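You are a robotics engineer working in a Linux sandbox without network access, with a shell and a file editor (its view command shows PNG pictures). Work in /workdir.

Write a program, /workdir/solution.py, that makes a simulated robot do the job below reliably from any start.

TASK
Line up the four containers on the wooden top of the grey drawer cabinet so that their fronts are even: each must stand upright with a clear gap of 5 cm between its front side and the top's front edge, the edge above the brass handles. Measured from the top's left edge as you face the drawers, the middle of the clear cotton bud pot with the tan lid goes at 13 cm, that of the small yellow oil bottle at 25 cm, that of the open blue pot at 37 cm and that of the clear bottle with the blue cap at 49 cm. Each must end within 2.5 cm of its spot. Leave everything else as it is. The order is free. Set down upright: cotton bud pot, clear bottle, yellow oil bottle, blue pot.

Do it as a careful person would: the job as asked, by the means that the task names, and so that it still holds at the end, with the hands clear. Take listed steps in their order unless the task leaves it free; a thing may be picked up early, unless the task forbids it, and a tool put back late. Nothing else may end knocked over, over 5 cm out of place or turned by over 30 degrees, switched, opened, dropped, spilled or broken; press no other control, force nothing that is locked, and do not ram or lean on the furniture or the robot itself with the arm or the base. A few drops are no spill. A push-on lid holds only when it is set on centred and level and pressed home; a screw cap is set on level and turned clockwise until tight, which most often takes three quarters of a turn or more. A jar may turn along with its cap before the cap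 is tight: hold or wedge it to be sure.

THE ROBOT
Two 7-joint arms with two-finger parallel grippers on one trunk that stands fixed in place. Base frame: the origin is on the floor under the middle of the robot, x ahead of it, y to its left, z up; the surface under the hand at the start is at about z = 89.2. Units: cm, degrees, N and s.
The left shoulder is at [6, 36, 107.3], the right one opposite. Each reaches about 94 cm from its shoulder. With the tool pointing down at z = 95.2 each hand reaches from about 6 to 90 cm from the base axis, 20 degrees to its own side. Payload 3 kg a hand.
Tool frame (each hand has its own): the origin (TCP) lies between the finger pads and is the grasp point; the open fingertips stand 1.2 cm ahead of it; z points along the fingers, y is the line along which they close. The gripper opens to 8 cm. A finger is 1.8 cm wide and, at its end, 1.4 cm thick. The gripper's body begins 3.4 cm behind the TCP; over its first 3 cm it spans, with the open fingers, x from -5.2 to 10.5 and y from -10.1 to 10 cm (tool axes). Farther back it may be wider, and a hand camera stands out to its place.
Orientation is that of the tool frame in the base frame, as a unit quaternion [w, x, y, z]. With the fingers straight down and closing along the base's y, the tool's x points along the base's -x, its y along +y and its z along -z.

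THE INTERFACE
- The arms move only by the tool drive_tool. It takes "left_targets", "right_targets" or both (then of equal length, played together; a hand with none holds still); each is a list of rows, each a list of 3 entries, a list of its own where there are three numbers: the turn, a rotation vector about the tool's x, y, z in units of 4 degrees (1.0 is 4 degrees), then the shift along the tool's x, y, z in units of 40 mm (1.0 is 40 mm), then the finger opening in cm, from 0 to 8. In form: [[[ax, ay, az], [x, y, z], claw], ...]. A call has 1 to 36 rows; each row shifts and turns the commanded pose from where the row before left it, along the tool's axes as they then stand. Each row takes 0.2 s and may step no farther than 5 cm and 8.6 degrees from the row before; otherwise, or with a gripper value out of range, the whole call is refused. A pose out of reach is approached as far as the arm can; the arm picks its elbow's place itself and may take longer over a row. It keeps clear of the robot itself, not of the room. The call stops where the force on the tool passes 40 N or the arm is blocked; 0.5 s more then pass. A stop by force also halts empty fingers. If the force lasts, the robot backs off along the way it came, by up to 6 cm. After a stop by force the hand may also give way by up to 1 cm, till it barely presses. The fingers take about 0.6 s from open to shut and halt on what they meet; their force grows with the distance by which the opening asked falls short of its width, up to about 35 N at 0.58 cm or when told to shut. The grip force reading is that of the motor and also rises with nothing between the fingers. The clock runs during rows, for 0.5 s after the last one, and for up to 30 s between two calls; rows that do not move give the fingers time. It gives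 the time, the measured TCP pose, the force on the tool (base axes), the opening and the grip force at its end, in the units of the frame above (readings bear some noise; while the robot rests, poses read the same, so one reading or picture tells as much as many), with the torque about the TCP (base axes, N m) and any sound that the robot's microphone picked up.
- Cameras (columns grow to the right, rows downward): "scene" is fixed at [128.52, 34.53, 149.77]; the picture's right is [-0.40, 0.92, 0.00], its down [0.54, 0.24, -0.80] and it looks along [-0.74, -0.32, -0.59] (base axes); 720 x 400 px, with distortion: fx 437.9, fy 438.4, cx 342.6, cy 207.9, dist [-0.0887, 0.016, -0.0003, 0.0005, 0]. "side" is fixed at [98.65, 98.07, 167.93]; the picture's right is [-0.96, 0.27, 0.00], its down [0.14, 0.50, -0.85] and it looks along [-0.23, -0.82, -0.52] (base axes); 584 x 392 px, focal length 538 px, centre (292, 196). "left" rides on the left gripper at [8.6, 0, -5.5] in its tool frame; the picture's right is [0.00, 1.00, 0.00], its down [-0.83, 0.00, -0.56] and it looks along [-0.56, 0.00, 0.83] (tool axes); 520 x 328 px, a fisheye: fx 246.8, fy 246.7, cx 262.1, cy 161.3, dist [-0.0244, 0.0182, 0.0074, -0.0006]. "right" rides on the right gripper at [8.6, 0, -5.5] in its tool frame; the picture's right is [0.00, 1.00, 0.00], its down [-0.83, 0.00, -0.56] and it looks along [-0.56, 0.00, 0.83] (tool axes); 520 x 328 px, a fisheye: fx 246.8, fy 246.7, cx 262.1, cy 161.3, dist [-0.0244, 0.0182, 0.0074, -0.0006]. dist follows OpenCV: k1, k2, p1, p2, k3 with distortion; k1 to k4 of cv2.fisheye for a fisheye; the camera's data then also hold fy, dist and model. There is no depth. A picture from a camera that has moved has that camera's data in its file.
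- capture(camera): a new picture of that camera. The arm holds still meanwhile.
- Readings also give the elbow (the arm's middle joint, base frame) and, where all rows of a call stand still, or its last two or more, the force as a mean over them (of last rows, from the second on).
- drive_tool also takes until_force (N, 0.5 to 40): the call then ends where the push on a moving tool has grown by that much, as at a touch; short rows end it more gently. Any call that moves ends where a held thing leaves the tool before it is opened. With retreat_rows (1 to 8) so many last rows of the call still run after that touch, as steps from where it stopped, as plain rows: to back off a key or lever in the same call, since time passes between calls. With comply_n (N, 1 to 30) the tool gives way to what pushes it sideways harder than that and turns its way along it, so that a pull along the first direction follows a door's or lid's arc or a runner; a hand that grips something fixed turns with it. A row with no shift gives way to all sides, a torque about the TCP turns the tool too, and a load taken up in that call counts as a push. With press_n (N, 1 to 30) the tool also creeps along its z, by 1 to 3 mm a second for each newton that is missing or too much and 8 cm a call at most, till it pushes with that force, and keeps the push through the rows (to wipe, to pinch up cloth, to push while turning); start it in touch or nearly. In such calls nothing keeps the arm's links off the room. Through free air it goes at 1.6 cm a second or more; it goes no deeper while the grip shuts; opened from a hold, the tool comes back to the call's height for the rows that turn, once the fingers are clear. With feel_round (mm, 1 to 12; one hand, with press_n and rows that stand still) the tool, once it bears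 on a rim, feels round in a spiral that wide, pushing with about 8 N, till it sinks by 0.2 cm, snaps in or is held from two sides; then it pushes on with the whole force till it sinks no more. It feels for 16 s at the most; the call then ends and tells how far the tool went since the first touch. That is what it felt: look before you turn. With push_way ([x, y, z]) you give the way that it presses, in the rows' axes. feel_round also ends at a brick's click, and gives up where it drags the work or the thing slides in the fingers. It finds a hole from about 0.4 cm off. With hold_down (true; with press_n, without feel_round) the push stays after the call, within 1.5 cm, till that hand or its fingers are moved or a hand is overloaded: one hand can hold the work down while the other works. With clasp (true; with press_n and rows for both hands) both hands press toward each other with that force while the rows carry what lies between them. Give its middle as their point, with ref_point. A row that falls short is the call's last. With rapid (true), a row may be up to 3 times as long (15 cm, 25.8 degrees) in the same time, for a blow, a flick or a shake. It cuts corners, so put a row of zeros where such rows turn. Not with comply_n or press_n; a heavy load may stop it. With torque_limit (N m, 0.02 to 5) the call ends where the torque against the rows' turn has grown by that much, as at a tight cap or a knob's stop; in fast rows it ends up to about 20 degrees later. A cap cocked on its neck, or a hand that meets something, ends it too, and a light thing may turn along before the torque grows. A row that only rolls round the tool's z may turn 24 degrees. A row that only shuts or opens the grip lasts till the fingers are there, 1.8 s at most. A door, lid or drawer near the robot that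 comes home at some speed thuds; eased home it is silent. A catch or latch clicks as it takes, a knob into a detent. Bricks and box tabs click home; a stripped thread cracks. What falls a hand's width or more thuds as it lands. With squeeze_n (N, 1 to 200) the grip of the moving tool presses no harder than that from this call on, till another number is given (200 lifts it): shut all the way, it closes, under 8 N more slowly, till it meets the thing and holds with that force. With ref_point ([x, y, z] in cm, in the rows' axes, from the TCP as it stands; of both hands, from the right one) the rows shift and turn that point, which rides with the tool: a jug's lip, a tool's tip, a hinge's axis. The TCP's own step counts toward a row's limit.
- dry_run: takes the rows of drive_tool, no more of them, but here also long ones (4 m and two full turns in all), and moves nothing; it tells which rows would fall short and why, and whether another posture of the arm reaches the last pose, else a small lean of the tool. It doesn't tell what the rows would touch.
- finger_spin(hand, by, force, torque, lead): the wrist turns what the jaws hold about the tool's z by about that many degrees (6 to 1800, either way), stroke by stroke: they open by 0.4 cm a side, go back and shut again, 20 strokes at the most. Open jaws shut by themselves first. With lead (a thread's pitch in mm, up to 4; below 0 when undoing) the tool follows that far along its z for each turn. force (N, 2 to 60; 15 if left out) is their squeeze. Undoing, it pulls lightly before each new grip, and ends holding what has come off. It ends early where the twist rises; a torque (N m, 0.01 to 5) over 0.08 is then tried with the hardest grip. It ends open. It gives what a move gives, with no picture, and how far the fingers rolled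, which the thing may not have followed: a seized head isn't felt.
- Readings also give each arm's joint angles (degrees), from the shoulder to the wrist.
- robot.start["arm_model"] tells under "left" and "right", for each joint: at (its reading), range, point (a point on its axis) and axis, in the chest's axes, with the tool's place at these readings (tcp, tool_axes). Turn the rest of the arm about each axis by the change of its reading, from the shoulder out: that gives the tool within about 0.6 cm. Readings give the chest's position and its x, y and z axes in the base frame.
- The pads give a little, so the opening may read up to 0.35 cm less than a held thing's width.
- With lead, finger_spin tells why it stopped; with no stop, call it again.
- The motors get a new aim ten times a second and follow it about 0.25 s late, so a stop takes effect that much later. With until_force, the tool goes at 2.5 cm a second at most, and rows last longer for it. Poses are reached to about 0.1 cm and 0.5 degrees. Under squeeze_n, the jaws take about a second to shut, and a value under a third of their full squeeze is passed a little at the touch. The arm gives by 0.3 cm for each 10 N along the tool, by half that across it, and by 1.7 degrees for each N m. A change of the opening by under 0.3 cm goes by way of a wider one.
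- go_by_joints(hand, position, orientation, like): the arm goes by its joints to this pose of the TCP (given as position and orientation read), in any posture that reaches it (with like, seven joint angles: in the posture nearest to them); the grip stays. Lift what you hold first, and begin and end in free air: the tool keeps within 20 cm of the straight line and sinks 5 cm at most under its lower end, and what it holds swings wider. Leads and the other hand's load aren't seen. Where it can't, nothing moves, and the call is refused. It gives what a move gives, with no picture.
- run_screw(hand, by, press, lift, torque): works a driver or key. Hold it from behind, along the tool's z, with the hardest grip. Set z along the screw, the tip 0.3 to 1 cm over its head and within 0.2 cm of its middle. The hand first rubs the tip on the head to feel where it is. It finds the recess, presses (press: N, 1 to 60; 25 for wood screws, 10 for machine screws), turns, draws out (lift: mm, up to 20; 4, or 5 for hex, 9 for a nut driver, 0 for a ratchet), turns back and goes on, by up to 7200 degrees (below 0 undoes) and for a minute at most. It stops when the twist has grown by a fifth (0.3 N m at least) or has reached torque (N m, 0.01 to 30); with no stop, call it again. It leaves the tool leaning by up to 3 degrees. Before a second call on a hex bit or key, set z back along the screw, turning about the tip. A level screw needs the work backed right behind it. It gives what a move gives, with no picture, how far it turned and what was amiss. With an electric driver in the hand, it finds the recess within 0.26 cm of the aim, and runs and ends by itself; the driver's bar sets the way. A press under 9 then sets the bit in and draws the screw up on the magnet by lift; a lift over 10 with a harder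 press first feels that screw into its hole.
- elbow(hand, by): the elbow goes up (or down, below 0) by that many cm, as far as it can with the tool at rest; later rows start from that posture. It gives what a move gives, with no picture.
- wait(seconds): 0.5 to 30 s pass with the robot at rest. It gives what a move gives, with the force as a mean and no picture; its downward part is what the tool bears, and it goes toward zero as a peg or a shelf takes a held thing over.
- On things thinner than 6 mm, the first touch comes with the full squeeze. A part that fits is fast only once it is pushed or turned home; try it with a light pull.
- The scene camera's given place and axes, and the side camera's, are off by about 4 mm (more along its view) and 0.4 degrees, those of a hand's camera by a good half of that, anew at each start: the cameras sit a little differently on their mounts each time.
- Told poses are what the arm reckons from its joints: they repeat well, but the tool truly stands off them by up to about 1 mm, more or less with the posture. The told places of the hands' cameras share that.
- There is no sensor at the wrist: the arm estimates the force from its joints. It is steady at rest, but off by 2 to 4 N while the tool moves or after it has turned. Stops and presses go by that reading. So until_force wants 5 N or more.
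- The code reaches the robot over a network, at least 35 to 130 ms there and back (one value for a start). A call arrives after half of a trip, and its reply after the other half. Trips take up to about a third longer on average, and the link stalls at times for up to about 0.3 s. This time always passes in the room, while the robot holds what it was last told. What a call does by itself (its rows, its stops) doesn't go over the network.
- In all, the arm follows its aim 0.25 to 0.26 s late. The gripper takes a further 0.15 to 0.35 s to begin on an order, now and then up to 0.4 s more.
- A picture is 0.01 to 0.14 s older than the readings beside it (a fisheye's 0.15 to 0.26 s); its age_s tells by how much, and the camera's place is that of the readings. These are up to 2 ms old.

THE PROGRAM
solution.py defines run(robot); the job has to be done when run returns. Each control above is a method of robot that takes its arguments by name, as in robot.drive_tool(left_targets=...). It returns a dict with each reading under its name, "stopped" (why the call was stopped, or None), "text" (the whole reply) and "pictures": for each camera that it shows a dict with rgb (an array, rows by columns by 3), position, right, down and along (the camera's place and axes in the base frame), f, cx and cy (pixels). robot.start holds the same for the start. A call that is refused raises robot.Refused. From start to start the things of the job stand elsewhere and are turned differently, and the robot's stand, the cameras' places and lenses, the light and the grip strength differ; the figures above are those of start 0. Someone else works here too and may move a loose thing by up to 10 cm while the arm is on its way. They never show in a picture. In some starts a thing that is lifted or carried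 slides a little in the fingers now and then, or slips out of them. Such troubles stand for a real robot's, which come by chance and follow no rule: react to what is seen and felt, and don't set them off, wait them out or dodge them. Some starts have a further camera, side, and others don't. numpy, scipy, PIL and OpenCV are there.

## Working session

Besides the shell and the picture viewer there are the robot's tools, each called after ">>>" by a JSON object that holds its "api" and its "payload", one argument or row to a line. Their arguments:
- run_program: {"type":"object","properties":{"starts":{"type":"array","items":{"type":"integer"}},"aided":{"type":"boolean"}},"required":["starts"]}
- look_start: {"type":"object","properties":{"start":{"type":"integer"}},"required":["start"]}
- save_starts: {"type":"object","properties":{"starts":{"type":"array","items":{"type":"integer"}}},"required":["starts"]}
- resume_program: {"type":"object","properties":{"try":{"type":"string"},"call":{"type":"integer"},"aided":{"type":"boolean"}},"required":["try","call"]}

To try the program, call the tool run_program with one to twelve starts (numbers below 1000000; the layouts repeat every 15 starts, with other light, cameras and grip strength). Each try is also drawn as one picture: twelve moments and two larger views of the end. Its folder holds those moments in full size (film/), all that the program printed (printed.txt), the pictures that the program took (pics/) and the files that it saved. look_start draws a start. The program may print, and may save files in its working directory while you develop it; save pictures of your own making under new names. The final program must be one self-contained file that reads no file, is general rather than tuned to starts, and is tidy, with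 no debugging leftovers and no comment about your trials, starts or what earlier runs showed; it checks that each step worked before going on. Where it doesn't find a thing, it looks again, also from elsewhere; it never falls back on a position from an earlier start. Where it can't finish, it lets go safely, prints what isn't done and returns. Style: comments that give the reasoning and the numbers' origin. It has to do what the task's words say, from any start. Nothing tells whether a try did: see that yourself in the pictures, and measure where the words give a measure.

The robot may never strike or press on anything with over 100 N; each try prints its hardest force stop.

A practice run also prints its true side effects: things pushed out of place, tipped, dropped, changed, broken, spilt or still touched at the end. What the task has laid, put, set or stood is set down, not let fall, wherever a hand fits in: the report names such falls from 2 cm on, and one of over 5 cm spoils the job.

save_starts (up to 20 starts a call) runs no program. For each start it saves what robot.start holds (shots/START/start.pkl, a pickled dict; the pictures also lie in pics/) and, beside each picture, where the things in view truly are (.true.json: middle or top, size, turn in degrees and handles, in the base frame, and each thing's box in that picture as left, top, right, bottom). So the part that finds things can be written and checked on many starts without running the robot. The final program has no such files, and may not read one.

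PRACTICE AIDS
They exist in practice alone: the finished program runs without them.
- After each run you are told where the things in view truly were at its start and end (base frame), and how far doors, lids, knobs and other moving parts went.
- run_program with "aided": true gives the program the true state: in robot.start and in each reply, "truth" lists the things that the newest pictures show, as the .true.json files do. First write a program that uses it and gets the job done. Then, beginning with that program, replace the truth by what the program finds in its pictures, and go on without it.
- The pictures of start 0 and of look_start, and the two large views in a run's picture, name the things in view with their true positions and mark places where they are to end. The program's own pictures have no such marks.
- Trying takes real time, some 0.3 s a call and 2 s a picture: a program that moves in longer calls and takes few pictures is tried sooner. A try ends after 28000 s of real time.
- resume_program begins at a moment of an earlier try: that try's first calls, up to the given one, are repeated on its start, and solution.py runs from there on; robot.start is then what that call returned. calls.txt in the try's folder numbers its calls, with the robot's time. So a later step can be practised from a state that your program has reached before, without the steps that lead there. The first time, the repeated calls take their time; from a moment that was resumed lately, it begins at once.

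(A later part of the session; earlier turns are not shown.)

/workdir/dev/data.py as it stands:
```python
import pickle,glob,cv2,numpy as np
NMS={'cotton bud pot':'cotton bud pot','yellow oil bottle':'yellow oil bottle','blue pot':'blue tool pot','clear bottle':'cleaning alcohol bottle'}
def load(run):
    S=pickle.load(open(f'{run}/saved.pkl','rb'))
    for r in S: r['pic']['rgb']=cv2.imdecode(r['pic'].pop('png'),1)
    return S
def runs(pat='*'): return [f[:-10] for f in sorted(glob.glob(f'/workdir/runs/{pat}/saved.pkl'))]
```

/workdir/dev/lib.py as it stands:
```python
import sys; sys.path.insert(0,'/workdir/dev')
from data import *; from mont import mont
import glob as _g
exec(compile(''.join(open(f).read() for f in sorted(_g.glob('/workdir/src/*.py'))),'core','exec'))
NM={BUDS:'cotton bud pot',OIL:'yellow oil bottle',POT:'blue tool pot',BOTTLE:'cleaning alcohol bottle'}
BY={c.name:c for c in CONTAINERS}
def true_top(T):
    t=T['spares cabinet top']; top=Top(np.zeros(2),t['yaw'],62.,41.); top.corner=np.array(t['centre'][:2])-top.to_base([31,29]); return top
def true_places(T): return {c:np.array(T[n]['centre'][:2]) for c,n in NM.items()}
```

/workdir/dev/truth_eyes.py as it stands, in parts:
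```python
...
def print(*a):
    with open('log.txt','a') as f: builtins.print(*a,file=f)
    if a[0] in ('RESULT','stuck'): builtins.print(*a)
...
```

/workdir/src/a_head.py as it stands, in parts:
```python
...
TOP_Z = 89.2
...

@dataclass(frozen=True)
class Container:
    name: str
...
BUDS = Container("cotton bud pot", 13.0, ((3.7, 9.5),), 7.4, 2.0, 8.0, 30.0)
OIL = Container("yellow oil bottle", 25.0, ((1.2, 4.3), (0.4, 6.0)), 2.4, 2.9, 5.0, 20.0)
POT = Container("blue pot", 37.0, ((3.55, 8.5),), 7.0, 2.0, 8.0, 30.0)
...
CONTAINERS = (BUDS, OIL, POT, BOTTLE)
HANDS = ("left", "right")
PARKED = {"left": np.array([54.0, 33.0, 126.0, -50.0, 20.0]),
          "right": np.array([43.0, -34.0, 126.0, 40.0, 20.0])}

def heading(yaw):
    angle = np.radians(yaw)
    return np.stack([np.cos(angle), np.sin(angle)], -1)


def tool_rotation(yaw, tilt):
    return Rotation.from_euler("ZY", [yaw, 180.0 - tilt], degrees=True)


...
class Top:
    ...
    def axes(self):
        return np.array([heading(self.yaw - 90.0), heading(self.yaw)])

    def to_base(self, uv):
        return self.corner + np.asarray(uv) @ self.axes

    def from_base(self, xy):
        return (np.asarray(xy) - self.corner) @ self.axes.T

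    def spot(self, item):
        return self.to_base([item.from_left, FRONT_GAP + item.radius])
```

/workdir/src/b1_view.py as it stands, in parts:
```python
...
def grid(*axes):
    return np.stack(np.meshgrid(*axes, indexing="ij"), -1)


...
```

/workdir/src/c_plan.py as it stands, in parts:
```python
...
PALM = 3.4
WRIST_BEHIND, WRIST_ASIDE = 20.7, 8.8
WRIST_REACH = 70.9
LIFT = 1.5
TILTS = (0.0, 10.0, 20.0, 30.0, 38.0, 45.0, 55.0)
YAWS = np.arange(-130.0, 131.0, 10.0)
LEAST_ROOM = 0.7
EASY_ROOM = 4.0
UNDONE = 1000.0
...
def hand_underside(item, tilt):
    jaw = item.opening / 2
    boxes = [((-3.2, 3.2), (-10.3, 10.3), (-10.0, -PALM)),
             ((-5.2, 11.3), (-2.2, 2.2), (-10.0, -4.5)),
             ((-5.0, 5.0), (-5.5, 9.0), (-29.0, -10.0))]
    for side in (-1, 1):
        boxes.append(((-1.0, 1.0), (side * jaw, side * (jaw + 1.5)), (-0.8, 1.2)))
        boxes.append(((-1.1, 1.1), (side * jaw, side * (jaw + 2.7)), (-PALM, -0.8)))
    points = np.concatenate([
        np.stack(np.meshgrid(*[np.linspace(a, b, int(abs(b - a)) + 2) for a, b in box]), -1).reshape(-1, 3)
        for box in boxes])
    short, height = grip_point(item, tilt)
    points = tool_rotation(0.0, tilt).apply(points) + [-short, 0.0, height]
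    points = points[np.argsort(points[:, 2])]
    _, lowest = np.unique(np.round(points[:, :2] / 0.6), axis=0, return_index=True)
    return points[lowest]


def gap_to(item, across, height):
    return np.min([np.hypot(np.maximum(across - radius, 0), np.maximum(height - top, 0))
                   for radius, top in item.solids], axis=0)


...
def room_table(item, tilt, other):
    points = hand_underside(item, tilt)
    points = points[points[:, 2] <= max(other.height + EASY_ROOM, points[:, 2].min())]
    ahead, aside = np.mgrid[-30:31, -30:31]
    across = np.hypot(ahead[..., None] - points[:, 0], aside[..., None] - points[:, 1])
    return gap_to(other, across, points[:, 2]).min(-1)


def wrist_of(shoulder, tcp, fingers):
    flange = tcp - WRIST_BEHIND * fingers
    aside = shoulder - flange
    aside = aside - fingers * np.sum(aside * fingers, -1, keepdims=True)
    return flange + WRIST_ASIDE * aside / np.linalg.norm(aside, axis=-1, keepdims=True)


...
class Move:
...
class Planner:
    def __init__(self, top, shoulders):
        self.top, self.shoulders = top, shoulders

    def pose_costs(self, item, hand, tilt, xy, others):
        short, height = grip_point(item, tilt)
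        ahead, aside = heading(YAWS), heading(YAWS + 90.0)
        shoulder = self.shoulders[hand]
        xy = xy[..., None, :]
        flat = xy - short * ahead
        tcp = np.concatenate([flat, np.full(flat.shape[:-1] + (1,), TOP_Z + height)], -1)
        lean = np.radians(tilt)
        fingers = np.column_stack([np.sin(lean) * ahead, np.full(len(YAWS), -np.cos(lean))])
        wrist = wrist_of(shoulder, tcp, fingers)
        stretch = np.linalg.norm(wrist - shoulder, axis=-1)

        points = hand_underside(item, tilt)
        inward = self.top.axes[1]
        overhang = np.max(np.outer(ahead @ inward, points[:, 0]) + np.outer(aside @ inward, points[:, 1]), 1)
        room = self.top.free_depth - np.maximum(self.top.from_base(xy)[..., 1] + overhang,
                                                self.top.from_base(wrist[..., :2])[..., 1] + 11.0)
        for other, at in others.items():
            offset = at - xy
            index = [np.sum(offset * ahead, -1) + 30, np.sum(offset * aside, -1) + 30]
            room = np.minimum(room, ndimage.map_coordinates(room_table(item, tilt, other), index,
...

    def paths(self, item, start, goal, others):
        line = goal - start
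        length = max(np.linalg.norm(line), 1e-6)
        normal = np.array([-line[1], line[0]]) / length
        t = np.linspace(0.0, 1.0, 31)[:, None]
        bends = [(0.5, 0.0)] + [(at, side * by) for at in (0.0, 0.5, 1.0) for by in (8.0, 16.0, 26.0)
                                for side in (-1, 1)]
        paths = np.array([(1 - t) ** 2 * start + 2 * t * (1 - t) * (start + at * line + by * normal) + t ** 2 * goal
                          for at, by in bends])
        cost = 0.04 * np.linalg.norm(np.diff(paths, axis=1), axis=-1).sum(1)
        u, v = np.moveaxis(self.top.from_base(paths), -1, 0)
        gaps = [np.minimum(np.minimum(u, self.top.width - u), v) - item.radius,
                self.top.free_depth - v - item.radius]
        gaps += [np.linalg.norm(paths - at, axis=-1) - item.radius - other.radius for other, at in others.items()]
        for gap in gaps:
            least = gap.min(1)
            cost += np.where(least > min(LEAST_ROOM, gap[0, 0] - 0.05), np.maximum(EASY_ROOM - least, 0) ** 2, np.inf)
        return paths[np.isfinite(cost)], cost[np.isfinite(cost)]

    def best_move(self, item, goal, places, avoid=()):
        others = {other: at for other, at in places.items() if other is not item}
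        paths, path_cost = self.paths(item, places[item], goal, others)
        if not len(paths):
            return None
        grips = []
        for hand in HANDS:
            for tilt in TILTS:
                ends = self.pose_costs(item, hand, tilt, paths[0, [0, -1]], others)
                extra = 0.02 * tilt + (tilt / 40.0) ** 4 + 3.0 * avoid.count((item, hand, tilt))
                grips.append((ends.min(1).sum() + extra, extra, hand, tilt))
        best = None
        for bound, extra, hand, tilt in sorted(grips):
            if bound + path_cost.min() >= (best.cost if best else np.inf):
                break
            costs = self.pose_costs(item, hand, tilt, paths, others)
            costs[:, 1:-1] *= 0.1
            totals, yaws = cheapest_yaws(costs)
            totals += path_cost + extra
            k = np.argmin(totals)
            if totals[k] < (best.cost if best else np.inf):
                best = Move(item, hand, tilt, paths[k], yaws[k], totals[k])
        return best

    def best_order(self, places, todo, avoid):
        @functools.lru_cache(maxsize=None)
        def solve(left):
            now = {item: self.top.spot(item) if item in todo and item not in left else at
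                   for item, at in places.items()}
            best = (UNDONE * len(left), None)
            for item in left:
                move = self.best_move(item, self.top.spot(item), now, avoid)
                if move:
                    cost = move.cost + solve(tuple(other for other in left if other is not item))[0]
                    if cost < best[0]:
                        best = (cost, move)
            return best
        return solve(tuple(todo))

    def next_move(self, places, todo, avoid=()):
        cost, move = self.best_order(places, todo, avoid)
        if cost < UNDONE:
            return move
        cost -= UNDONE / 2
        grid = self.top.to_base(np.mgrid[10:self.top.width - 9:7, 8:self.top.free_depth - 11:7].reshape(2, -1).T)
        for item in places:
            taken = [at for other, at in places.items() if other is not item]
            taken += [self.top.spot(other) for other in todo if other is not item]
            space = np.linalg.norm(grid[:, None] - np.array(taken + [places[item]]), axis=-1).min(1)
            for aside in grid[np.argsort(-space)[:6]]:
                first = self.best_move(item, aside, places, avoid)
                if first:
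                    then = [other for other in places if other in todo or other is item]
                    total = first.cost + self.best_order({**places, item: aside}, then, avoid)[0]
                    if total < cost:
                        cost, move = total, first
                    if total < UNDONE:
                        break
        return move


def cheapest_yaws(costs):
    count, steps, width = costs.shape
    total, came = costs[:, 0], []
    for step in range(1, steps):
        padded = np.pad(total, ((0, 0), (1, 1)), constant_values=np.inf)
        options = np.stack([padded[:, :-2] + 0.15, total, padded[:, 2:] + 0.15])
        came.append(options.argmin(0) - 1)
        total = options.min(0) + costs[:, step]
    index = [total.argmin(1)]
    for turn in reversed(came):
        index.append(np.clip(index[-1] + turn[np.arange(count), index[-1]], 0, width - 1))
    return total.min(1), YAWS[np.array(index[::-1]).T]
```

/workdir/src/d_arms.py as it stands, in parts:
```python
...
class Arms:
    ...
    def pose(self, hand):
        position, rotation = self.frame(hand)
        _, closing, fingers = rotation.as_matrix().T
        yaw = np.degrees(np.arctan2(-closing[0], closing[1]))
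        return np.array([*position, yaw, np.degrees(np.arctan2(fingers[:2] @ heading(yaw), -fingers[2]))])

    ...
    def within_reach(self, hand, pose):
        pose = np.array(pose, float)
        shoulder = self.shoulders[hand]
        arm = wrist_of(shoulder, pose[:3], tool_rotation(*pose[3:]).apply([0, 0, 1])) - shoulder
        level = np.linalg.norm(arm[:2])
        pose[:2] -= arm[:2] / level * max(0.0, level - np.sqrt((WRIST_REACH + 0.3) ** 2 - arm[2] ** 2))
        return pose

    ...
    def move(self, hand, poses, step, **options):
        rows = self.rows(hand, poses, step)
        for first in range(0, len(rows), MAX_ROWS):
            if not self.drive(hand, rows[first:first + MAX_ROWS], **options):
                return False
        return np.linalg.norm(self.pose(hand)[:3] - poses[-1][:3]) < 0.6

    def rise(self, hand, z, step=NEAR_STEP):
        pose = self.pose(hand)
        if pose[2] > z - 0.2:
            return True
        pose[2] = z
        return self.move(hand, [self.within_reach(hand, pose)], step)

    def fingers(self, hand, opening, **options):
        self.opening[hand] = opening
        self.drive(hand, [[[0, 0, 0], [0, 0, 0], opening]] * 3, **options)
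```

```bash
cd /workdir/dev && cat plantest.py && cat > layouts.py <<'EOF'
from lib import *
import json
def layout(s):
    T={}
    for f in glob.glob(f'/workdir/shots/{s}/pics/*.true.json'):
        d=json.load(open(f))
        for t in (d if isinstance(d,list) else d.get('things',d.get('truth'))): T[t['name']]=t
    return true_top(T),true_places(T)
SH={'left':np.array([6,36,107.3]),'right':np.array([6,-36,107.3])}
if __name__=='__main__':
    for s in range(15):
        top,pl=layout(s)
        print(s,top.corner.round(0),' | '.join('%s uv%s L%.0f R%.0f'%(c.name[:3],top.from_base(p).round(0).astype(int).tolist(),*[np.linalg.norm(p-SH[h][:2]) for h in HANDS]) for c,p in pl.items()))
EOF
python3 layouts.py; cd ../runs; for s in 1 2 4 9; do grep -n -B3 "truth" 005_start$s/log.txt | python3 -c "
import sys,re,numpy as np
L=sys.stdin.read().split('\n')
for i,l in enumerate(L):
    m=re.search(r'truth (.*?) (\[.*?\]) -> (\[.*?\])',l)
    if m:
        a,b=np.array(eval(m[2])),np.array(eval(m[3]))
        if np.linalg.norm(a-b)>3 and ' w 8.0' in L[i-1]+L[i-2] or np.linalg.norm(a-b)>3 and ' w 7.99' in L[i-1]: print('\n'.join(x[:150] for x in L[i-3:i+1])); print()
"; done
```

```text
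import sys,time; sys.path.insert(0,'dev')
from tab import truth
exec(open('src/a_head.py').read()+open('src/c_plan.py').read())
NM={BUDS:'cotton bud pot',OIL:'yellow oil bottle',POT:'blue tool pot',BOTTLE:'cleaning alcohol bottle'}
for s in range(15):
    T=truth(s); t=T['spares cabinet top']; top=Top(np.zeros(2),t['yaw'],62.,41.); top.corner=np.array(t['centre'][:2])-top.to_base([31,29])
    places={c:np.array(T[n]['centre'][:2]) for c,n in NM.items()}
    P=Planner(top,{'left':np.array([6,36,107.3]),'right':np.array([6,-36,107.3])}); todo=list(CONTAINERS); print(s)
    while todo:
        t0=time.time(); m=P.next_move(places,todo)
        if m is None: print('  STUCK',todo); break
        print('  ',m.item.name.ljust(18),m.hand,m.tilt,m.yaws[0],m.yaws[-1],round(m.cost,1),'len',np.linalg.norm(np.diff(m.path,axis=0),axis=1).sum().round(1),np.linalg.norm(m.path[0]-m.path[-1]).round(1),'%.1fs'%(time.time()-t0))
        places[m.item]=m.path[-1]; todo=[c for c in CONTAINERS if np.linalg.norm(places[c]-top.spot(c))>.5]
0 [87. 35.] cot uv[9, 19] L90 R102 | yel uv[29, 16] L79 R81 | blu uv[33, 24] L85 R80 | cle uv[40, 12] L72 R70
1 [80. 35.] cot uv[10, 24] L87 R96 | yel uv[20, 21] L80 R85 | blu uv[39, 29] L83 R70 | cle uv[52, 21] L74 R55
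2 [83. 31.] cot uv[23, 26] L89 R86 | yel uv[27, 14] L76 R78 | blu uv[41, 31] L90 R72 | cle uv[53, 18] L76 R55
3 [87. 35.] cot uv[14, 23] L91 R98 | yel uv[28, 13] L76 R82 | blu uv[38, 29] L89 R79 | cle uv[55, 23] L81 R61
4 [80. 35.] cot uv[9, 19] L83 R96 | yel uv[25, 16] L74 R80 | blu uv[39, 26] L80 R69 | cle uv[41, 9] L63 R62
5 [76. 38.] cot uv[19, 21] L76 R85 | yel uv[28, 15] L67 R75 | blu uv[37, 27] L76 R70 | cle uv[54, 16] L64 R50
6 [80. 35.] cot uv[18, 16] L77 R86 | yel uv[29, 16] L73 R76 | blu uv[34, 32] L87 R77 | cle uv[39, 13] L67 R65
7 [83. 31.] cot uv[25, 9] L72 R79 | yel uv[28, 22] L83 R79 | blu uv[36, 24] L83 R73 | cle uv[56, 18] L76 R52
8 [83. 31.] cot uv[17, 23] L88 R91 | yel uv[27, 24] L85 R81 | blu uv[35, 29] L89 R76 | cle uv[38, 11] L71 R67
9 [80. 35.] cot uv[16, 23] L84 R90 | yel uv[24, 14] L72 R80 | blu uv[38, 29] L83 R71 | cle uv[49, 22] L75 R58
10 [80. 35.] cot uv[11, 19] L82 R93 | yel uv[20, 28] L87 R87 | blu uv[35, 32] L86 R75 | cle uv[48, 21] L74 R59
11 [80. 35.] cot uv[5, 22] L89 R100 | yel uv[20, 23] L82 R86 | blu uv[36, 28] L83 R73 | cle uv[41, 13] L67 R63
12 [87. 35.] cot uv[13, 16] L86 R97 | yel uv[29, 13] L77 R81 | blu uv[37, 23] L84 R77 | cle uv[49, 17] L76 R63
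13 [80. 35.] cot uv[11, 16] L81 R93 | yel uv[25, 23] L80 R81 | blu uv[36, 28] L83 R73 | cle uv[52, 21] L74 R56
14 [83. 31.] cot uv[8, 15] L85 R97 | yel uv[27, 14] L77 R79 | blu uv[33, 26] L86 R77 | cle uv[46, 23] L82 R64
26-MOVE cotton bud pot left 38.0 [-10. -10.] 2.5
27-  t48.2 left 11 {} [79.68, 12.47, 109.68] w 8.0 0.0 F [-1.8, 1.6, -1.0] q [15, 24, 3, 96, -14, 23, 18]  
28-  t51.1 left 11 {} [89.32, 10.8, 101.25] w 8.0 0.0 F [-0.6, -1.2, -0.4] q [16, 49, 2, 67, -13, 27, 16]  
29:        truth cotton bud pot [89.7, 10.7, 93.9] -> [95.4, 10.0, 93.9] tilt 0 yaw -136.0

25-MOVE cotton bud pot left 38.0 [-20. -10.] 3.8
26-  t50.0 left 12 {} [76.07, 0.05, 109.86] w 8.0 0.1 F [1.2, 0.0, -4.4] q [25, 26, 2, 92, -12, 24, 16]  
27-  t53.7 left 11 {} [85.23, -3.54, 101.08] w 8.0 0.0 F [-2.0, -0.2, -1.7] q [25, 54, 2, 59, -11, 30, 14]  
28:        truth cotton bud pot [85.7, -3.5, 93.9] -> [92.8, -9.4, 94.0] tilt 0 yaw -53.0

42-MOVE blue pot right 0.0 [-30.  30.] 4.9
43-  t72.2 right 12 {} [71.86, -11.27, 107.77] w 8.01 0.1 F [1.3, 0.3, -1.1] q [17, 29, 5, 77, -2, 74, 52]  
44-  t74.1 right 6 {} [73.06, -12.41, 100.13] w 8.01 0.0 F [0.7, -1.6, 1.5] q [16, 33, 5, 82, -3, 65, 51]  
45:        truth blue tool pot [73.1, -12.4, 93.5] -> [80.9, -15.1, 93.5] tilt 0 yaw -71.0
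```

```bash
cd /workdir && cat src/a_head.py src/c_plan.py src/d_arms.py > solution.py && cat >> solution.py <<'EOF'

import pickle
def run(robot):
    A=Arms(robot); D=[]
    t=[x for x in robot.start['truth'] if x['name']=='spares cabinet top'][0]
    top=Top(np.zeros(2),t['yaw'],62.,41.); top.corner=np.array(t['centre'][:2])-top.to_base([31,29])
    for h in HANDS: A.move(h,[PARKED[h]],4)
    h='left'; sh=A.shoulders[h]
    xy=top.to_base([5,12])
    for tilt in (30,42,52):
        A.move(h,[np.array([*xy,108,-20,tilt])],3)
        A.move(h,[np.array([*xy,96,-20,tilt])],2)
        A.move(h,[np.array([*xy,89.8,-20,tilt])],.2,until_force=6)
        print(tilt,A.pose(h).round(2),A.state['left_wrist_force'],A.state['left_torque'])
        robot.capture(camera='right')
        A.rise(h,108)
    A.move(h,[PARKED[h]],4)
    H=45.
    A.move(h,[np.array([*(sh[:2]+65*heading(H)),120,H,20])],4)
    for d in (66,74,82,87):
        for tilt in (30,45,55):
            for tw in (0,20,40,60,30,0,-20,-40,-60,-30,0):
                p=A.within_reach(h,np.array([*(sh[:2]+d*heading(H)),97,H+tw,tilt]))
                ok=A.move(h,[p],3)
                D.append((d,tilt,tw,p,ok,{k:v for k,v in A.state.items() if k not in('pictures','truth')}))
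    pickle.dump((D,robot.start['arm_model']),open('probe.pkl','wb'))
EOF
```

```text
(no output)
```

>>> {"api": "run_program", "payload": {
  "starts": [5],
  "aided": true
}}

```text
start 5: the program ran to its end; ended at 273 s after 151 calls; force stops 0; side effects: none; picture: runs/006_start5/film.png
truly, at the start (base frame, cm): cotton bud pot middle [77.4, 10.0, 93.9], turned -64.0 degrees; spares cabinet top middle [74.8, -4.1, 88.1], turned -45.0 degrees; cleaning alcohol bottle middle [49.4, -11.7, 96.0], turned -165.0 degrees; yellow oil bottle middle [67.0, 8.1, 92.2], turned 86.0 degrees; blue tool pot middle [69.4, -6.5, 93.5], turned -159.0 degrees; cap middle [49.4, -11.7, 102.1], turned -165.0 degrees; top right parts cabinet drawer middle [80.2, -27.7, 112.5], slid to 0.0 (shut 0.0, open 12.5); middle right parts cabinet drawer middle [80.2, -27.7, 102.7], slid to 0.0 (shut 0.0, open 12.5); top middle parts cabinet drawer middle [89.3, -18.6, 112.5], slid to 0.0 (shut 0.0, open 12.5); bottom right parts cabinet drawer middle [80.2, -27.7, 93.0], slid to 0.0 (shut 0.0, open 12.5); middle middle parts cabinet drawer middle [89.3, -18.6, 102.7], slid to 0.0 (shut 0.0, open 12.5); bottom middle parts cabinet drawer middle [89.3, -18.6, 93.0], slid to 0.0 (shut 0.0, open 12.5); top left parts cabinet drawer middle [98.5, -9.4, 112.5], slid to 0.0 (shut 0.0, open 12.5); middle left parts cabinet drawer middle [98.5, -9.4, 102.7], slid to 0.0 (shut 0.0, open 12.5)
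truly, at the end (base frame, cm): cotton bud pot middle [77.4, 10.0, 93.9], turned -64.0 degrees; spares cabinet top middle [74.8, -4.1, 88.1], turned -45.0 degrees; cleaning alcohol bottle middle [49.4, -11.7, 96.0], turned -165.0 degrees; yellow oil bottle middle [67.0, 8.1, 92.2], turned 86.0 degrees; blue tool pot middle [69.4, -6.5, 93.5], turned -159.0 degrees; cap middle [49.4, -11.7, 102.1], turned -165.0 degrees; top right parts cabinet drawer middle [80.2, -27.7, 112.5], slid to 0.0 (shut 0.0, open 12.5); middle right parts cabinet drawer middle [80.2, -27.7, 102.7], slid to 0.0 (shut 0.0, open 12.5)
truly, parts that move: top right parts cabinet drawer slides from 0 (shut) to 125 (open) mm: 0 at the start, 0 to 0 on the way, 0 at the end; middle right parts cabinet drawer slides from 0 (shut) to 125 (open) mm: 0 at the start, 0 to 0 on the way, 0 at the end; top middle parts cabinet drawer slides from 0 (shut) to 125 (open) mm: 0 at the start, 0 to 0 on the way, 0 at the end; bottom right parts cabinet drawer slides from 0 (shut) to 125 (open) mm: 0 at the start, 0 to 0 on the way, 0 at the end; middle middle parts cabinet drawer slides from 0 (shut) to 125 (open) mm: 0 at the start, 0 to 0 on the way, 0 at the end; bottom middle parts cabinet drawer slides from 0 (shut) to 125 (open) mm: 0 at the start, 0 to 0 on the way, 0 at the end; top left parts cabinet drawer slides from 0 (shut) to 125 (open) mm: 0 at the start, 0 to 0 on the way, 0 at the end; middle left parts cabinet drawer slides from 0 (shut) to 125 (open) mm: 0 at the start, 0 to 0 on the way, 0 at the end
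30 [ 81.13  26.34  90.71 -19.92  30.24] [-0.5, 0.6, -0.3] [-0.05, -0.04, 0.01]
42 [ 81.12  26.36  91.85 -20.01  41.37] [-1.4, 0.2, -0.7] [-0.01, 0.01, 0.12]
52 [ 81.08  26.28  93.64 -19.83  51.62] [0.7, 0.0, -0.2] [-0.13, 0.07, 0.02]
```

```bash
cd /workdir/dev && cat > t_ik.py <<'EOF'
from lib import *
np.set_printoptions(suppress=True,linewidth=200)
D,M=pickle.load(open('/workdir/runs/006_start5/probe.pkl','rb'))
def fk(m,q,st):
    R=Rotation.identity(); t=np.zeros(3); P=[];X=[]
    for k in range(7):
        p=R.apply(m['point'][k])+t; a=R.apply(m['axis'][k]); P.append(p);X.append(a)
        r=Rotation.from_rotvec(a*np.radians(q[k]-m['at'][k])); R=r*R; t=r.apply(t-p)+p
    C=np.array(st['chest position']);A=np.array(st['chest axes'])
    return C+np.array(P)@A,np.array(X)@A,C+(R.apply(m['tcp'])+t)@A
if __name__=='__main__':
  for d,tilt,tw,p,ok,st in D:
    if tw in(30,-30,20,-20): continue
    q=st['left_joint angles']; P,X,tcp=fk(M['left'],q,st)
    f=tool_rotation(*p[3:]).apply([0,0,1]); w=wrist_of(P[0],p[:3],f)
    n=np.cross(w-P[0],f); n/=np.linalg.norm(n); n6=X[5]*np.sign(X[5][:2]@heading(135))
    w_,x,y,z=st['left_orientation']; er=(Rotation.from_quat([x,y,z,w_]).inv()*tool_rotation(*p[3:])).magnitude()*57.3
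    if tw or not ok: print(d,tilt,tw,'' if ok and er<1.5 else 'SHORT %.1f %.1f'%(np.linalg.norm(st['left_position']-p[:3]),er),np.round(q).astype(int)[2:6],'dw',(P[5]-w).round(1),'roll true %.0f model %.0f'%(np.degrees(np.arcsin(n6[2])),np.degrees(np.arcsin(n[2]))),'low %.1f %.1f'%(min(P[5,2],P[5,2]+7.5*n6[2])-89.2-5.5,min(w[2],w[2]+7.5*n[2])-89.2-5.5),'elb %.0f'%(P[3,2]-89.2))
EOF
python3 t_ik.py
```

```text
66 30 40  [-37 118 -19  23] dw [-1.1  1.4  0.7] roll true 26 model 22 low 18.0 17.3 elb 45
66 30 60  [-42 111 -17  37] dw [-0.7  1.1  0.8] roll true 30 model 28 low 19.3 18.6 elb 43
66 30 -40  [ 32 117  23  24] dw [ 1.9 -1.3  0.9] roll true -26 model -22 low 14.9 14.5 elb 45
66 30 -60  [ 37 111  20  37] dw [ 1.6 -1.1  0.9] roll true -29 model -28 low 15.8 15.1 elb 44
66 45 40  [-69 121  40  12] dw [ 3.2 -2.5 -2.2] roll true 19 model 36 low 11.3 13.5 elb 35
66 45 60  [-78 114  37  34] dw [ 2.3 -1.7 -2.3] roll true 33 model 43 low 13.0 15.3 elb 29
66 45 -40  [ 68 122 -33  10] dw [-2.   2.6 -1.8] roll true -22 model -36 low 8.9 9.1 elb 36
66 45 -60  [ 76 114 -32  31] dw [-1.6  1.8 -2.2] roll true -35 model -43 low 8.8 10.1 elb 30
66 55 40  [-30  94 120 -32] dw [16.3 -1.2  0.4] roll true 49 model 47 low 11.4 11.0 elb 36
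66 55 60 SHORT 0.2 13.4 [-53  83 163 -33] dw [12.7  3.4  2.1] roll true 54 model 54 low 14.9 12.9 elb 32
66 55 -40  [-60 119 107  55] dw [4.6 0.4 6.6] roll true 46 model -47 low 17.7 5.5 elb 43
66 55 -60  [-57 111  95  75] dw [4.  0.3 5.3] roll true -43 model -54 low 13.1 6.8 elb 41
74 30 40  [-71  95  53  42] dw [ 3.6 -2.4 -1.2] roll true 8 model 22 low 16.0 17.2 elb 31
74 30 60  [-76  88  47  54] dw [ 2.8 -1.9 -1.5] roll true 20 model 27 low 17.0 18.5 elb 28
74 30 -40  [-42  94  65  49] dw [ 4.3 -1.9  2.3] roll true -30 model -22 low 15.8 14.5 elb 39
74 30 -60  [-38  87  62  61] dw [ 3.5 -1.6  2.3] roll true -30 model -27 low 17.1 15.1 elb 38
74 45 40  [-72 101  57  26] dw [ 4.1 -2.7 -2.3] roll true 13 model 36 low 11.1 13.4 elb 27
74 45 60  [-82  93  48  45] dw [ 2.5 -1.9 -2.6] roll true 31 model 43 low 12.6 15.2 elb 23
74 45 -40  [-34  99  84  44] dw [ 4.7 -1.1  4.6] roll true -44 model -36 low 12.8 9.0 elb 40
74 45 -60  [-32  90  75  62] dw [ 3.8 -0.8  3.8] roll true -42 model -43 low 14.0 10.1 elb 38
74 55 40  [-74 103  62  18] dw [ 4.6 -2.9 -3.4] roll true 16 model 47 low 7.5 10.9 elb 23
74 55 60  [-83  95  46  40] dw [ 2.1 -1.6 -3.1] roll true 41 model 53 low 9.7 12.8 elb 19
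74 55 -40  [ 67 106 -37  10] dw [-2.   2.6 -2.5] roll true -29 model -47 low 4.8 5.4 elb 29
74 55 -60  [ 78  96 -34  35] dw [-1.3  1.5 -2.3] roll true -44 model -53 low 5.2 6.7 elb 23
82 30 40  [-31  73   3  40] dw [ 0.2 -0.2 -0.1] roll true 21 model 21 low 17.1 17.2 elb 33
82 30 60  [-37  61   3  55] dw [-0.  -0.2 -0.3] roll true 27 model 27 low 18.2 18.5 elb 30
82 30 -40  [16 73 14 40] dw [ 0.7 -0.7  0.3] roll true -24 model -21 low 14.5 14.5 elb 34
82 30 -60  [22 59 12 57] dw [ 0.6 -0.4  0.3] roll true -28 model -27 low 15.2 15.0 elb 30
82 45 40  [-54  82  15  25] dw [ 0.9 -1.  -0.7] roll true 31 model 35 low 12.6 13.4 elb 30
82 45 60  [-61  68  15  47] dw [ 0.5 -0.5 -0.7] roll true 41 model 43 low 14.4 15.1 elb 26
82 45 -40  [43 82  5 23] dw [ 0.3 -0.3  0.2] roll true -37 model -35 low 9.0 9.0 elb 32
82 45 -60  [48 68  3 47] dw [0.2 0.  0.2] roll true -43 model -43 low 10.2 10.0 elb 29
82 55 40  [-68  84  36  19] dw [ 2.  -1.8 -2.2] roll true 32 model 47 low 8.7 10.8 elb 24
82 55 60  [-78  70  30  45] dw [ 1.1 -1.  -1.8] roll true 48 model 53 low 10.8 12.7 elb 21
82 55 -40  [ 60  86 -14  16] dw [-0.6  0.7 -0.8] roll true -41 model -47 low 5.1 5.4 elb 28
82 55 -60  [ 68  72 -14  42] dw [-0.5  0.4 -0.8] roll true -51 model -53 low 6.1 6.7 elb 24
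87 30 40  [-30  43   6  53] dw [ 0.1 -0.1 -0.1] roll true 21 model 21 low 17.1 17.2 elb 25
87 30 60  [-36  43   5  63] dw [ 0.2 -0.2  0. ] roll true 27 model 27 low 18.5 18.5 elb 25
87 30 -40  [10 44 15 53] dw [ 0.4 -0.4  0.2] roll true -23 model -21 low 14.5 14.5 elb 25
87 30 -60  [16 43 15 64] dw [ 0.5 -0.4  0.3] roll true -28 model -27 low 15.2 15.0 elb 26
87 45 40  [-48  61  12  34] dw [ 0.6 -0.4 -0.2] roll true 32 model 35 low 13.1 13.3 elb 26
87 45 60  [-54  44  10  56] dw [ 0.2 -0.3 -0.3] roll true 41 model 42 low 14.8 15.1 elb 22
87 45 -40  [30 61 15 33] dw [ 0.7 -0.5  0.6] roll true -38 model -35 low 9.3 9.0 elb 28
87 45 -60  [35 44 13 56] dw [ 0.4 -0.3  0.4] roll true -44 model -42 low 10.3 10.0 elb 24
87 55 40  [-65  66  27  26] dw [ 1.2 -1.1 -1.4] roll true 37 model 46 low 9.4 10.8 elb 22
87 55 60  [-73  43  22  54] dw [ 0.4 -0.6 -0.9] roll true 51 model 53 low 11.8 12.6 elb 19
87 55 -40  [51 67  2 24] dw [0.1 0.  0.2] roll true -47 model -46 low 5.5 5.4 elb 26
87 55 -60  [56 44  0 53] dw [-0.1  0.  -0. ] roll true -53 model -53 low 6.6 6.6 elb 21
```

```bash
cd /workdir/dev && python3 - <<'EOF'
from t_ik import *
import collections
R=collections.defaultdict(list)
for d,tilt,tw,p,ok,st in D:
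    q=st['left_joint angles']; sh=np.array([6,36,107.3]); f=tool_rotation(*p[3:]).apply([0,0,1]); w=wrist_of(sh,p[:3],f); s=np.linalg.norm(w-sh)
    beta=np.degrees(np.arccos((39.3**2+s*s-32.7**2)/(2*39.3*s))); bend=np.degrees(np.arccos((w-sh)@f/s))-beta-12.1
    if abs(tw)<=20: R[d,tilt].append('%d:(%d,%d,%d|%d)'%(tw,q[2],q[4],q[5],bend))
for k in R: print(k,' '.join(R[k]))
EOF
grep -A12 "MOVE cotton bud pot left 55" ../runs/005_start1/log.txt | grep -v truth | cut -c1-140
```

```text
(66, 30) 0:(0,1,9|9) 20:(-24,-13,13|12) 0:(-1,2,8|9) -20:(21,18,14|12) 0:(0,2,9|9)
(66, 45) 0:(0,1,-13|-14) 20:(-44,31,-8|-8) 0:(3,7,-14|-14) -20:(45,-22,-8|-8) 0:(2,4,-14|-14)
(66, 55) 0:(4,2,-30|-29) 20:(-19,49,-27|-21) 0:(-60,135,17|-29) -20:(-60,121,37|-21) 0:(-59,135,17|-29)
(74, 30) 0:(-54,62,31|16) 20:(-62,57,32|19) 0:(-53,62,31|16) -20:(-45,64,37|19) 0:(-53,62,32|16)
(74, 45) 0:(-40,88,12|-6) 20:(-56,68,11|-1) 0:(-38,86,10|-6) -20:(-35,88,26|-1) 0:(-36,86,10|-6)
(74, 55) 0:(-37,124,9|-21) 20:(-33,128,-13|-13) 0:(8,11,-22|-21) -20:(42,-24,-13|-13) 0:(7,6,-22|-21)
(82, 30) 0:(-6,7,26|26) 20:(-20,4,29|29) 0:(-6,8,26|26) -20:(6,11,30|29) 0:(-7,8,26|26)
(82, 45) 0:(-2,11,3|2) 20:(-34,14,8|8) 0:(-3,11,2|2) -20:(26,7,8|8) 0:(-3,10,2|2)
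(82, 55) 0:(3,10,-12|-12) 20:(-41,33,-2|-4) 0:(3,16,-12|-12) -20:(40,-6,-4|-4) 0:(3,13,-12|-12)
(87, 30) 0:(-9,11,36|35) 20:(-21,8,40|39) 0:(-9,10,36|35) -20:(1,13,41|39) 0:(-9,11,35|35)
(87, 45) 0:(-6,13,10|10) 20:(-32,12,16|16) 0:(-7,15,10|10) -20:(17,15,17|16) 0:(-7,14,11|10)
(87, 55) 0:(-1,15,-4|-4) 20:(-42,27,4|3) 0:(-1,19,-4|-4) -20:(35,6,3|3) 0:(-1,17,-4|-4)
MOVE cotton bud pot left 55.0 [-30. -10.] 13.7
  t60.6 left 9 {} [76.18, 21.18, 113.04] w 8.0 0.1 F [0.1, 0.2, -1.6] q [-1, 13, 17, 110, 64, 10, -76]  
  t64.9 left 18 {} [94.94, 10.26, 101.2] w 8.0 0.2 F [-0.5, -0.4, 0.5] q [16, 65, 3, 45, 32, 18, -40]  
  t67.2 left 8 {'until_force': 7.0} [94.89, 10.3, 97.93] w 8.0 0.0 F [0.9, 1.6, 1.6] q [15, 68, 4, 44, 32, 17, -42]  
  t69.4 left 3 {'squeeze_n': 30.0} [94.88, 10.29, 97.94] w 7.33 21.5 F [0.8, 0.9, 1.4] q [15, 68, 4, 44, 32, 17, -42]  
  t71.1 left 4 {} [94.86, 10.31, 99.39] w 7.33 21.4 F [-0.3, 1.5, -1.5] q [15, 66, 4, 45, 32, 17, -42]  
  t75.3 left 17 {} [76.11, 19.55, 99.58] w 7.33 21.9 F [1.5, -0.7, -1.6] q [-8, 33, 35, 112, 49, -27, -55]  
  t77.4 left 7 {'until_force': 7.0} [76.15, 19.56, 97.9] w 7.33 21.7 F [-0.6, 2.8, -0.5] q [-9, 35, 36, 112, 46, -29, -53]  
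```

```bash
cd /workdir && python3 - <<'EOF'
p='src/c_plan.py'; s=open(p).read()
s=s.replace('WRIST_REACH = 70.9','UPPER_ARM, FOREARM, FOREARM_KINK = 32.7, 39.3, 12.1\nWRIST_REACH = 71.4\nLEAST_BEND = -15.0')
s=s.replace('TILTS = (0.0, 10.0, 20.0, 30.0, 38.0, 45.0, 55.0)','TILTS = (0.0, 10.0, 20.0, 28.0, 35.0, 42.0, 48.0, 55.0, 62.0)')
s=s.replace('np.arange(-130.0, 131.0, 10.0)','np.arange(-130.0, 131.0, 5.0)').replace('LEAST_ROOM = 0.7','LEAST_ROOM = 0.5')
s=s.replace('''    boxes = [((-3.2, 3.2), (-10.3, 10.3), (-10.0, -PALM)),
             ((-5.2, 11.3), (-2.2, 2.2), (-10.0, -4.5)),
''','''    boxes = [((-2.2, 2.2), (-10.1, 10.1), (-5.0, -PALM)),
             ((-3.0, 3.0), (-10.3, 10.3), (-11.0, -5.0)),
             ((-5.2, 9.5), (-2.2, 2.2), (-10.0, -4.9)),
             ((9.5, 11.3), (-2.2, 2.2), (-10.0, -7.5)),
''')
a=s.index('@dataclass\nclass Move'); 
s=s[:a]+'''def arm_posture(shoulder, tcp, fingers):
    wrist = wrist_of(shoulder, tcp, fingers)
    stretch = np.linalg.norm(wrist - shoulder, axis=-1)
    outward = unit(wrist - shoulder)
    left = unit(np.cross(outward, fingers))
    rise = np.arccos(np.clip((FOREARM ** 2 + stretch ** 2 - UPPER_ARM ** 2) / (2 * FOREARM * stretch), -1, 1))
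    rise = (rise + np.radians(FOREARM_KINK))[..., None]
    to_elbow = np.sin(rise) * np.cross(outward, left) - np.cos(rise) * outward
    bend = np.degrees(np.arcsin(outward[..., 2]) - rise[..., 0] - np.arcsin(fingers[..., 2]))
    return stretch, bend, (wrist, wrist + 7.0 * left, wrist + 6.0 * left + 10.0 * to_elbow, wrist + 22.0 * to_elbow)


'''+s[a:]
s=s.replace('''    aside = aside - fingers * np.sum(aside * fingers, -1, keepdims=True)
    return flange + WRIST_ASIDE * aside / np.linalg.norm(aside, axis=-1, keepdims=True)
''','''    return flange + WRIST_ASIDE * unit(aside - fingers * np.sum(aside * fingers, -1, keepdims=True))
''')
a=s.index('        wrist = wrist_of(shoulder, tcp, fingers)\n        stretch = np.linalg.norm(wrist - shoulder, axis=-1)\n\n        points'); b=s.index('    def paths(')
s=s[:a]+'''        stretch, bend, balls = arm_posture(shoulder, tcp, fingers)

        points = hand_underside(item, tilt)
        inward = self.top.axes[1]
        overhang = np.max(np.outer(ahead @ inward, points[:, 0]) + np.outer(aside @ inward, points[:, 1]), 1)
        gaps = [self.top.free_depth - self.top.from_base(xy)[..., 1] - overhang]
        for other, at in others.items():
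            offset = at - xy
            index = [np.sum(offset * ahead, -1) + 30, np.sum(offset * aside, -1) + 30]
            gaps.append(ndimage.map_coordinates(room_table(item, tilt, other), index, order=1, mode="nearest"))
        for ball in balls:
            gaps.append(np.minimum(self.top.free_depth - self.top.from_base(ball[..., :2])[..., 1],
                                   ball[..., 2] - TOP_Z) - ARM_RADIUS)
            gaps += [gap_to(other, np.linalg.norm(ball[..., :2] - at, axis=-1), ball[..., 2] - TOP_Z) - ARM_RADIUS
                     for other, at in others.items()]
        room = np.min(gaps, axis=0)

        outward = xy - shoulder[:2]
        twist = np.abs(YAWS - np.degrees(np.arctan2(outward[..., 1], outward[..., 0])))
        sideways = np.sin(lean) * np.sin(np.radians(np.minimum(twist, 90.0)))
        idle = PARKED[other_hand(hand)]
        allowed = ((room > LEAST_ROOM) & (stretch < WRIST_REACH) & (bend > LEAST_BEND)
                   & (twist <= (100.0 if tilt <= 20.0 else 60.0))
                   & (np.linalg.norm(xy - idle[:2], axis=-1) > 27.0) & (points[:, 2].min() > LEAST_ROOM))
        cost = (np.maximum(EASY_ROOM - room, 0) ** 2 + 0.15 * np.maximum(stretch - 67.0, 0) ** 2
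                + 0.5 * (twist / 90.0) ** 2 + 10.0 * sideways ** 2)
        return np.where(allowed, cost, np.inf)

'''+s[b:]
s=s.replace('LEAST_BEND = -15.0','LEAST_BEND = -15.0\nARM_RADIUS = 7.0')
s=s.replace('padded[:, :-2] + 0.15, total, padded[:, 2:] + 0.15','padded[:, :-2] + 0.08, total, padded[:, 2:] + 0.08')
a=s.index('    def best_move('); b=s.index('    def best_order(')
s=s[:a]+'''    def grip_costs(self, item, xy, others):
        return np.array([self.pose_costs(item, hand, tilt, xy, others).min(-1) for hand, tilt in GRIPS])

    def best_move(self, item, goal, places):
        others = without(places, item)
        paths, path_cost = self.paths(item, places[item], goal, others)
        if not len(paths):
            return None
        extras = np.array([0.02 * tilt + (tilt / 40.0) ** 4 + 3.0 * self.failures.count((item, hand, tilt))
                           for hand, tilt in GRIPS])
        bounds = self.grip_costs(item, paths[0, [0, -1]], others).sum(1) + extras + path_cost.min()
        best, least = None, np.inf
        for grip in np.argsort(bounds):
            if bounds[grip] >= least:
                break
            costs = self.pose_costs(item, *GRIPS[grip], paths, others)
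            costs[:, 1:-1] *= 0.1
            totals, yaws = cheapest_yaws(costs)
            totals += path_cost + extras[grip]
            k = np.argmin(totals)
            if totals[k] < least:
                best, least = Move(item, *GRIPS[grip], paths[k], yaws[k], totals[k]), totals[k]
        return best

'''+s[b:]
s=s.replace('def best_order(self, places, todo, avoid):','def best_order(self, places, todo):').replace('now, avoid)','now)')
a=s.index('    def next_move('); b=s.index('def cheapest_yaws')
s=s[:a]+'''    def side_places(self, item, places, todo):
        others = without(places, item)
        free = self.top.to_base(grid(np.arange(6.0, self.top.width - 5.0, 4.0),
                                     np.arange(7.0, self.top.free_depth - 9.0, 4.0)).reshape(-1, 2))
        costs = self.grip_costs(item, np.array([places[item], *free]), others)
        taken = np.array([*others.values(), *(self.top.spot(other) for other in todo if other is not item)])
        space = np.linalg.norm(free[:, None] - taken, axis=-1).min(1)
        rank = 0.2 * (costs[:, :1] + costs[:, 1:]).min(0) + 0.5 * costs[:, 1:].min(0) - np.minimum(space, 16.0)
        chosen = [places[item]]
        for k in np.argsort(rank):
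            if np.isfinite(rank[k]) and np.linalg.norm(free[k] - chosen, axis=1).min() > 7.0:
                chosen.append(free[k])
        return chosen[1:7]

    def next_move(self, places, todo):
        cost, move = self.best_order(places, todo)
        if cost < UNDONE:
            return move
        cost -= UNDONE / 2
        for item in sorted(places, key=lambda item: self.best_move(item, self.top.spot(item), places) is not None):
            then = [other for other in places if other in todo or other is item]
            for aside in self.side_places(item, places, todo):
                first = self.best_move(item, aside, places)
                total = first.cost + self.best_order({**places, item: aside}, then)[0] if first else np.inf
                if total < UNDONE:
                    return first
                if total < cost:
                    cost, move = total, first
        return move


'''+s[b:]
s=s.replace('''        self.top, self.shoulders = top, shoulders
''','''        self.top, self.shoulders = top, shoulders
        self.failures = []
''')
s=s.replace('YAWS = np','GRIPS = [(hand, tilt) for hand in HANDS for tilt in TILTS]\nYAWS = np')
open(p,'w').write(s)
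p='src/a_head.py'; s=open(p).read()
s=s.replace('2.4, 2.9, 5.0, 20.0','2.4, 2.6, 5.0, 20.0')
s=s.replace('def heading(yaw):','''def other_hand(hand):
    return HANDS[1 - HANDS.index(hand)]


def without(places, item):
    return {other: at for other, at in places.items() if other is not item}


def unit(vectors):
    return vectors / (np.linalg.norm(vectors, axis=-1, keepdims=True) + 1e-9)


def heading(yaw):''')
open(p,'w').write(s)
EOF
cat > dev/plantest.py <<'EOF'
from layouts import *
import time
def solve(top,places,log=None,P=None):
    P=P or Planner(top,SH); places=dict(places); out=[]
    for _ in range(9):
        todo=[c for c in CONTAINERS if np.linalg.norm(places[c]-top.spot(c))>.5]
        if not todo: return True,out
        m=P.next_move(places,todo)
        if m is None: return False,out
        out.append((m,dict(places))); places[m.item]=m.path[-1]
    return False,out
def show(out): return ' | '.join('%s %s t%d y%d>%d c%.0f'%(m.item.name[:3],m.hand[0],m.tilt,m.yaws[0],m.yaws[-1],m.cost) for m,_ in out)
if __name__=='__main__':
  seed=int(sys.argv[1]); rng=np.random.default_rng(seed); N=int(sys.argv[2]); tot=bad=far=0
  for s in range(seed%2,15,2):
    top,pl=layout(s); t0=time.time(); ok,out=solve(top,pl); print(s,ok,show(out),'%.0fs'%(time.time()-t0),flush=True)
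    for m,places in out:
        n=0
        while n<N:
            p=places[m.item]+rng.uniform(5,10)*heading(rng.uniform(0,360)); u,v=top.from_base(p); r=m.item.radius
            if min(u,62-u,v)<r+.5 or v>41.2-r-.5 or any(np.linalg.norm(p-q)<r+o.radius+.5 for o,q in without(places,m.item).items()): continue
            d=[np.linalg.norm(p-SH[h][:2]) for h in HANDS]; n+=1
            if min(d)>93.5: far+=1; continue
            t0=time.time(); ok,o=solve(top,{**places,m.item:p}); tot+=1; bad+=not ok
            if not ok or len(o)>len({m.item for m,_ in o}): print('   ','ok  ' if ok else 'FAIL',m.item.name[:3],'uv %.1f %.1f'%(u,v),'L%.1f R%.1f'%tuple(d),{c.name[:3]:top.from_base(q).round().astype(int).tolist() for c,q in without(places,m.item).items()},show(o),'%.0fs'%(time.time()-t0),flush=True)
  print('total',tot,'bad',bad,'far',far)
EOF
cd dev; export OMP_NUM_THREADS=1; (timeout 560 python3 plantest.py 0 3 > p0.txt 2>&1 &) ; timeout 560 python3 plantest.py 1 3 > p1.txt 2>&1; sleep 5; cat p0.txt p1.txt
```

```text
0 True cle r t0 y30>30 c0 | yel l t28 y-55>-25 c4 | cot l t42 y-15>-15 c4 | blu l t20 y-35>-90 c5 7s
    ok   blu uv 27.0 31.4 L94.1 R88.9 {'cot': [13, 9], 'yel': [25, 6], 'cle': [49, 8]} blu r t35 y10>20 c17 | blu r t0 y-30>0 c5 0s
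2 True yel l t0 y-25>-25 c0 | cot l t42 y-25>-15 c4 | blu r t0 y-35>-10 c2 | cle r t0 y25>25 c0 3s
4 True cle r t0 y35>35 c0 | yel l t0 y-10>-10 c0 | cot l t20 y-15>-15 c1 | blu l t10 y-45>-95 c3 2s
6 True cot l t10 y-15>-15 c1 | cle r t0 y30>30 c0 | yel l t10 y-20>-5 c1 | blu r t0 y-45>0 c5 2s
8 True cot l t35 y-20>-20 c3 | cle r t0 y30>30 c0 | yel l t28 y-50>-15 c5 | blu r t0 y-15>0 c4 1s
10 True cot l t20 y-15>-15 c1 | yel l t28 y-25>-15 c11 | blu r t0 y-40>35 c3 | cle r t0 y30>30 c1 3s
    FAIL yel uv 18.6 34.8 L93.7 R91.4 {'cot': [13, 9], 'blu': [35, 32], 'cle': [48, 21]} blu r t0 y-40>35 c3 | cle r t0 y30>30 c1 18s
12 True yel l t28 y-30>-25 c1 | cot l t28 y-15>-15 c1 | blu r t0 y-25>35 c3 | cle r t0 y25>25 c0 2s
1 True yel l t20 y-10>-15 c1 | cot l t35 y-15>-15 c2 | blu r t0 y-25>-5 c2 | cle r t0 y25>25 c1 8s
3 True yel l t0 y-20>-20 c0 | cot l t42 y-15>-15 c5 | blu r t10 y-10>10 c2 | cle r t0 y25>25 c1 2s
5 True yel l t28 y-20>-20 c1 | cot l t0 y-15>-15 c1 | blu l t0 y-40>-40 c1 | cle r t0 y35>35 c0 2s
7 True cot l t10 y-20>-20 c1 | yel l t28 y-80>-15 c14 | blu r t0 y25>25 c1 | cle r t0 y20>20 c4 2s
9 True yel l t10 y-15>-15 c1 | cot l t28 y-20>-20 c1 | blu r t0 y-30>15 c3 | cle r t0 y25>25 c1 3s
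11 True cle r t0 y30>30 c0 | yel l t20 y-20>-20 c3 | cot l t35 y-15>-15 c11 | blu r t0 y-5>0 c4 3s
13 True yel l t10 y-70>-40 c4 | cot l t20 y-15>-15 c1 | blu r t0 y-5>-5 c1 | cle r t0 y25>25 c1 3s
total 82 bad 0 far 2
```

```bash
cd /workdir/dev; tail -2 p0.txt; export OMP_NUM_THREADS=1; (timeout 1500 python3 plantest.py 2 25 > p0.txt 2>&1 &) ; (timeout 1500 python3 plantest.py 3 25 > p1.txt 2>&1 &); python3 - <<'EOF'
from plantest import *
top,pl=layout(2); pl[OIL]=top.spot(OIL); pl[BUDS]=np.array([92.8,-9.4]); ok,o=solve(top,pl); print(ok,show(o))
top,pl=layout(1); pl[OIL]=top.spot(OIL); pl[BUDS]=np.array([95.4,10]); ok,o=solve(top,pl); print(ok,show(o))
for d in (94,94.5,95,95.5):
    pl[BUDS]=SH['left'][:2]+d*heading(-16); ok,o=solve(top,pl); print(d,ok,show(o))
EOF
```

```text
12 True yel l t28 y-30>-25 c1 | cot l t28 y-15>-15 c1 | blu r t0 y-25>35 c3 | cle r t0 y25>25 c0 2s
14 True yel l t0 y-35>-35 c1 | cot l t28 y-15>-15 c1 | blu r t0 y-10>30 c2 | cle r t0 y20>20 c1 2s
True cot r t48 y-20>65 c25 | blu r t0 y-35>-10 c2 | cle r t0 y25>25 c0
True cot l t48 y-15>-15 c9 | blu r t0 y-25>-5 c2 | cle r t0 y25>25 c1
94 True cot l t62 y-5>10 c28 | cot l t28 y-15>-15 c4 | blu r t0 y-25>-5 c2 | cle r t0 y25>25 c1
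94.5 False blu r t0 y-25>-5 c2 | cle r t0 y25>25 c1
95 False blu r t0 y-25>-5 c2 | cle r t0 y25>25 c1
95.5 False blu r t0 y-25>-5 c2 | cle r t0 y25>25 c1
```

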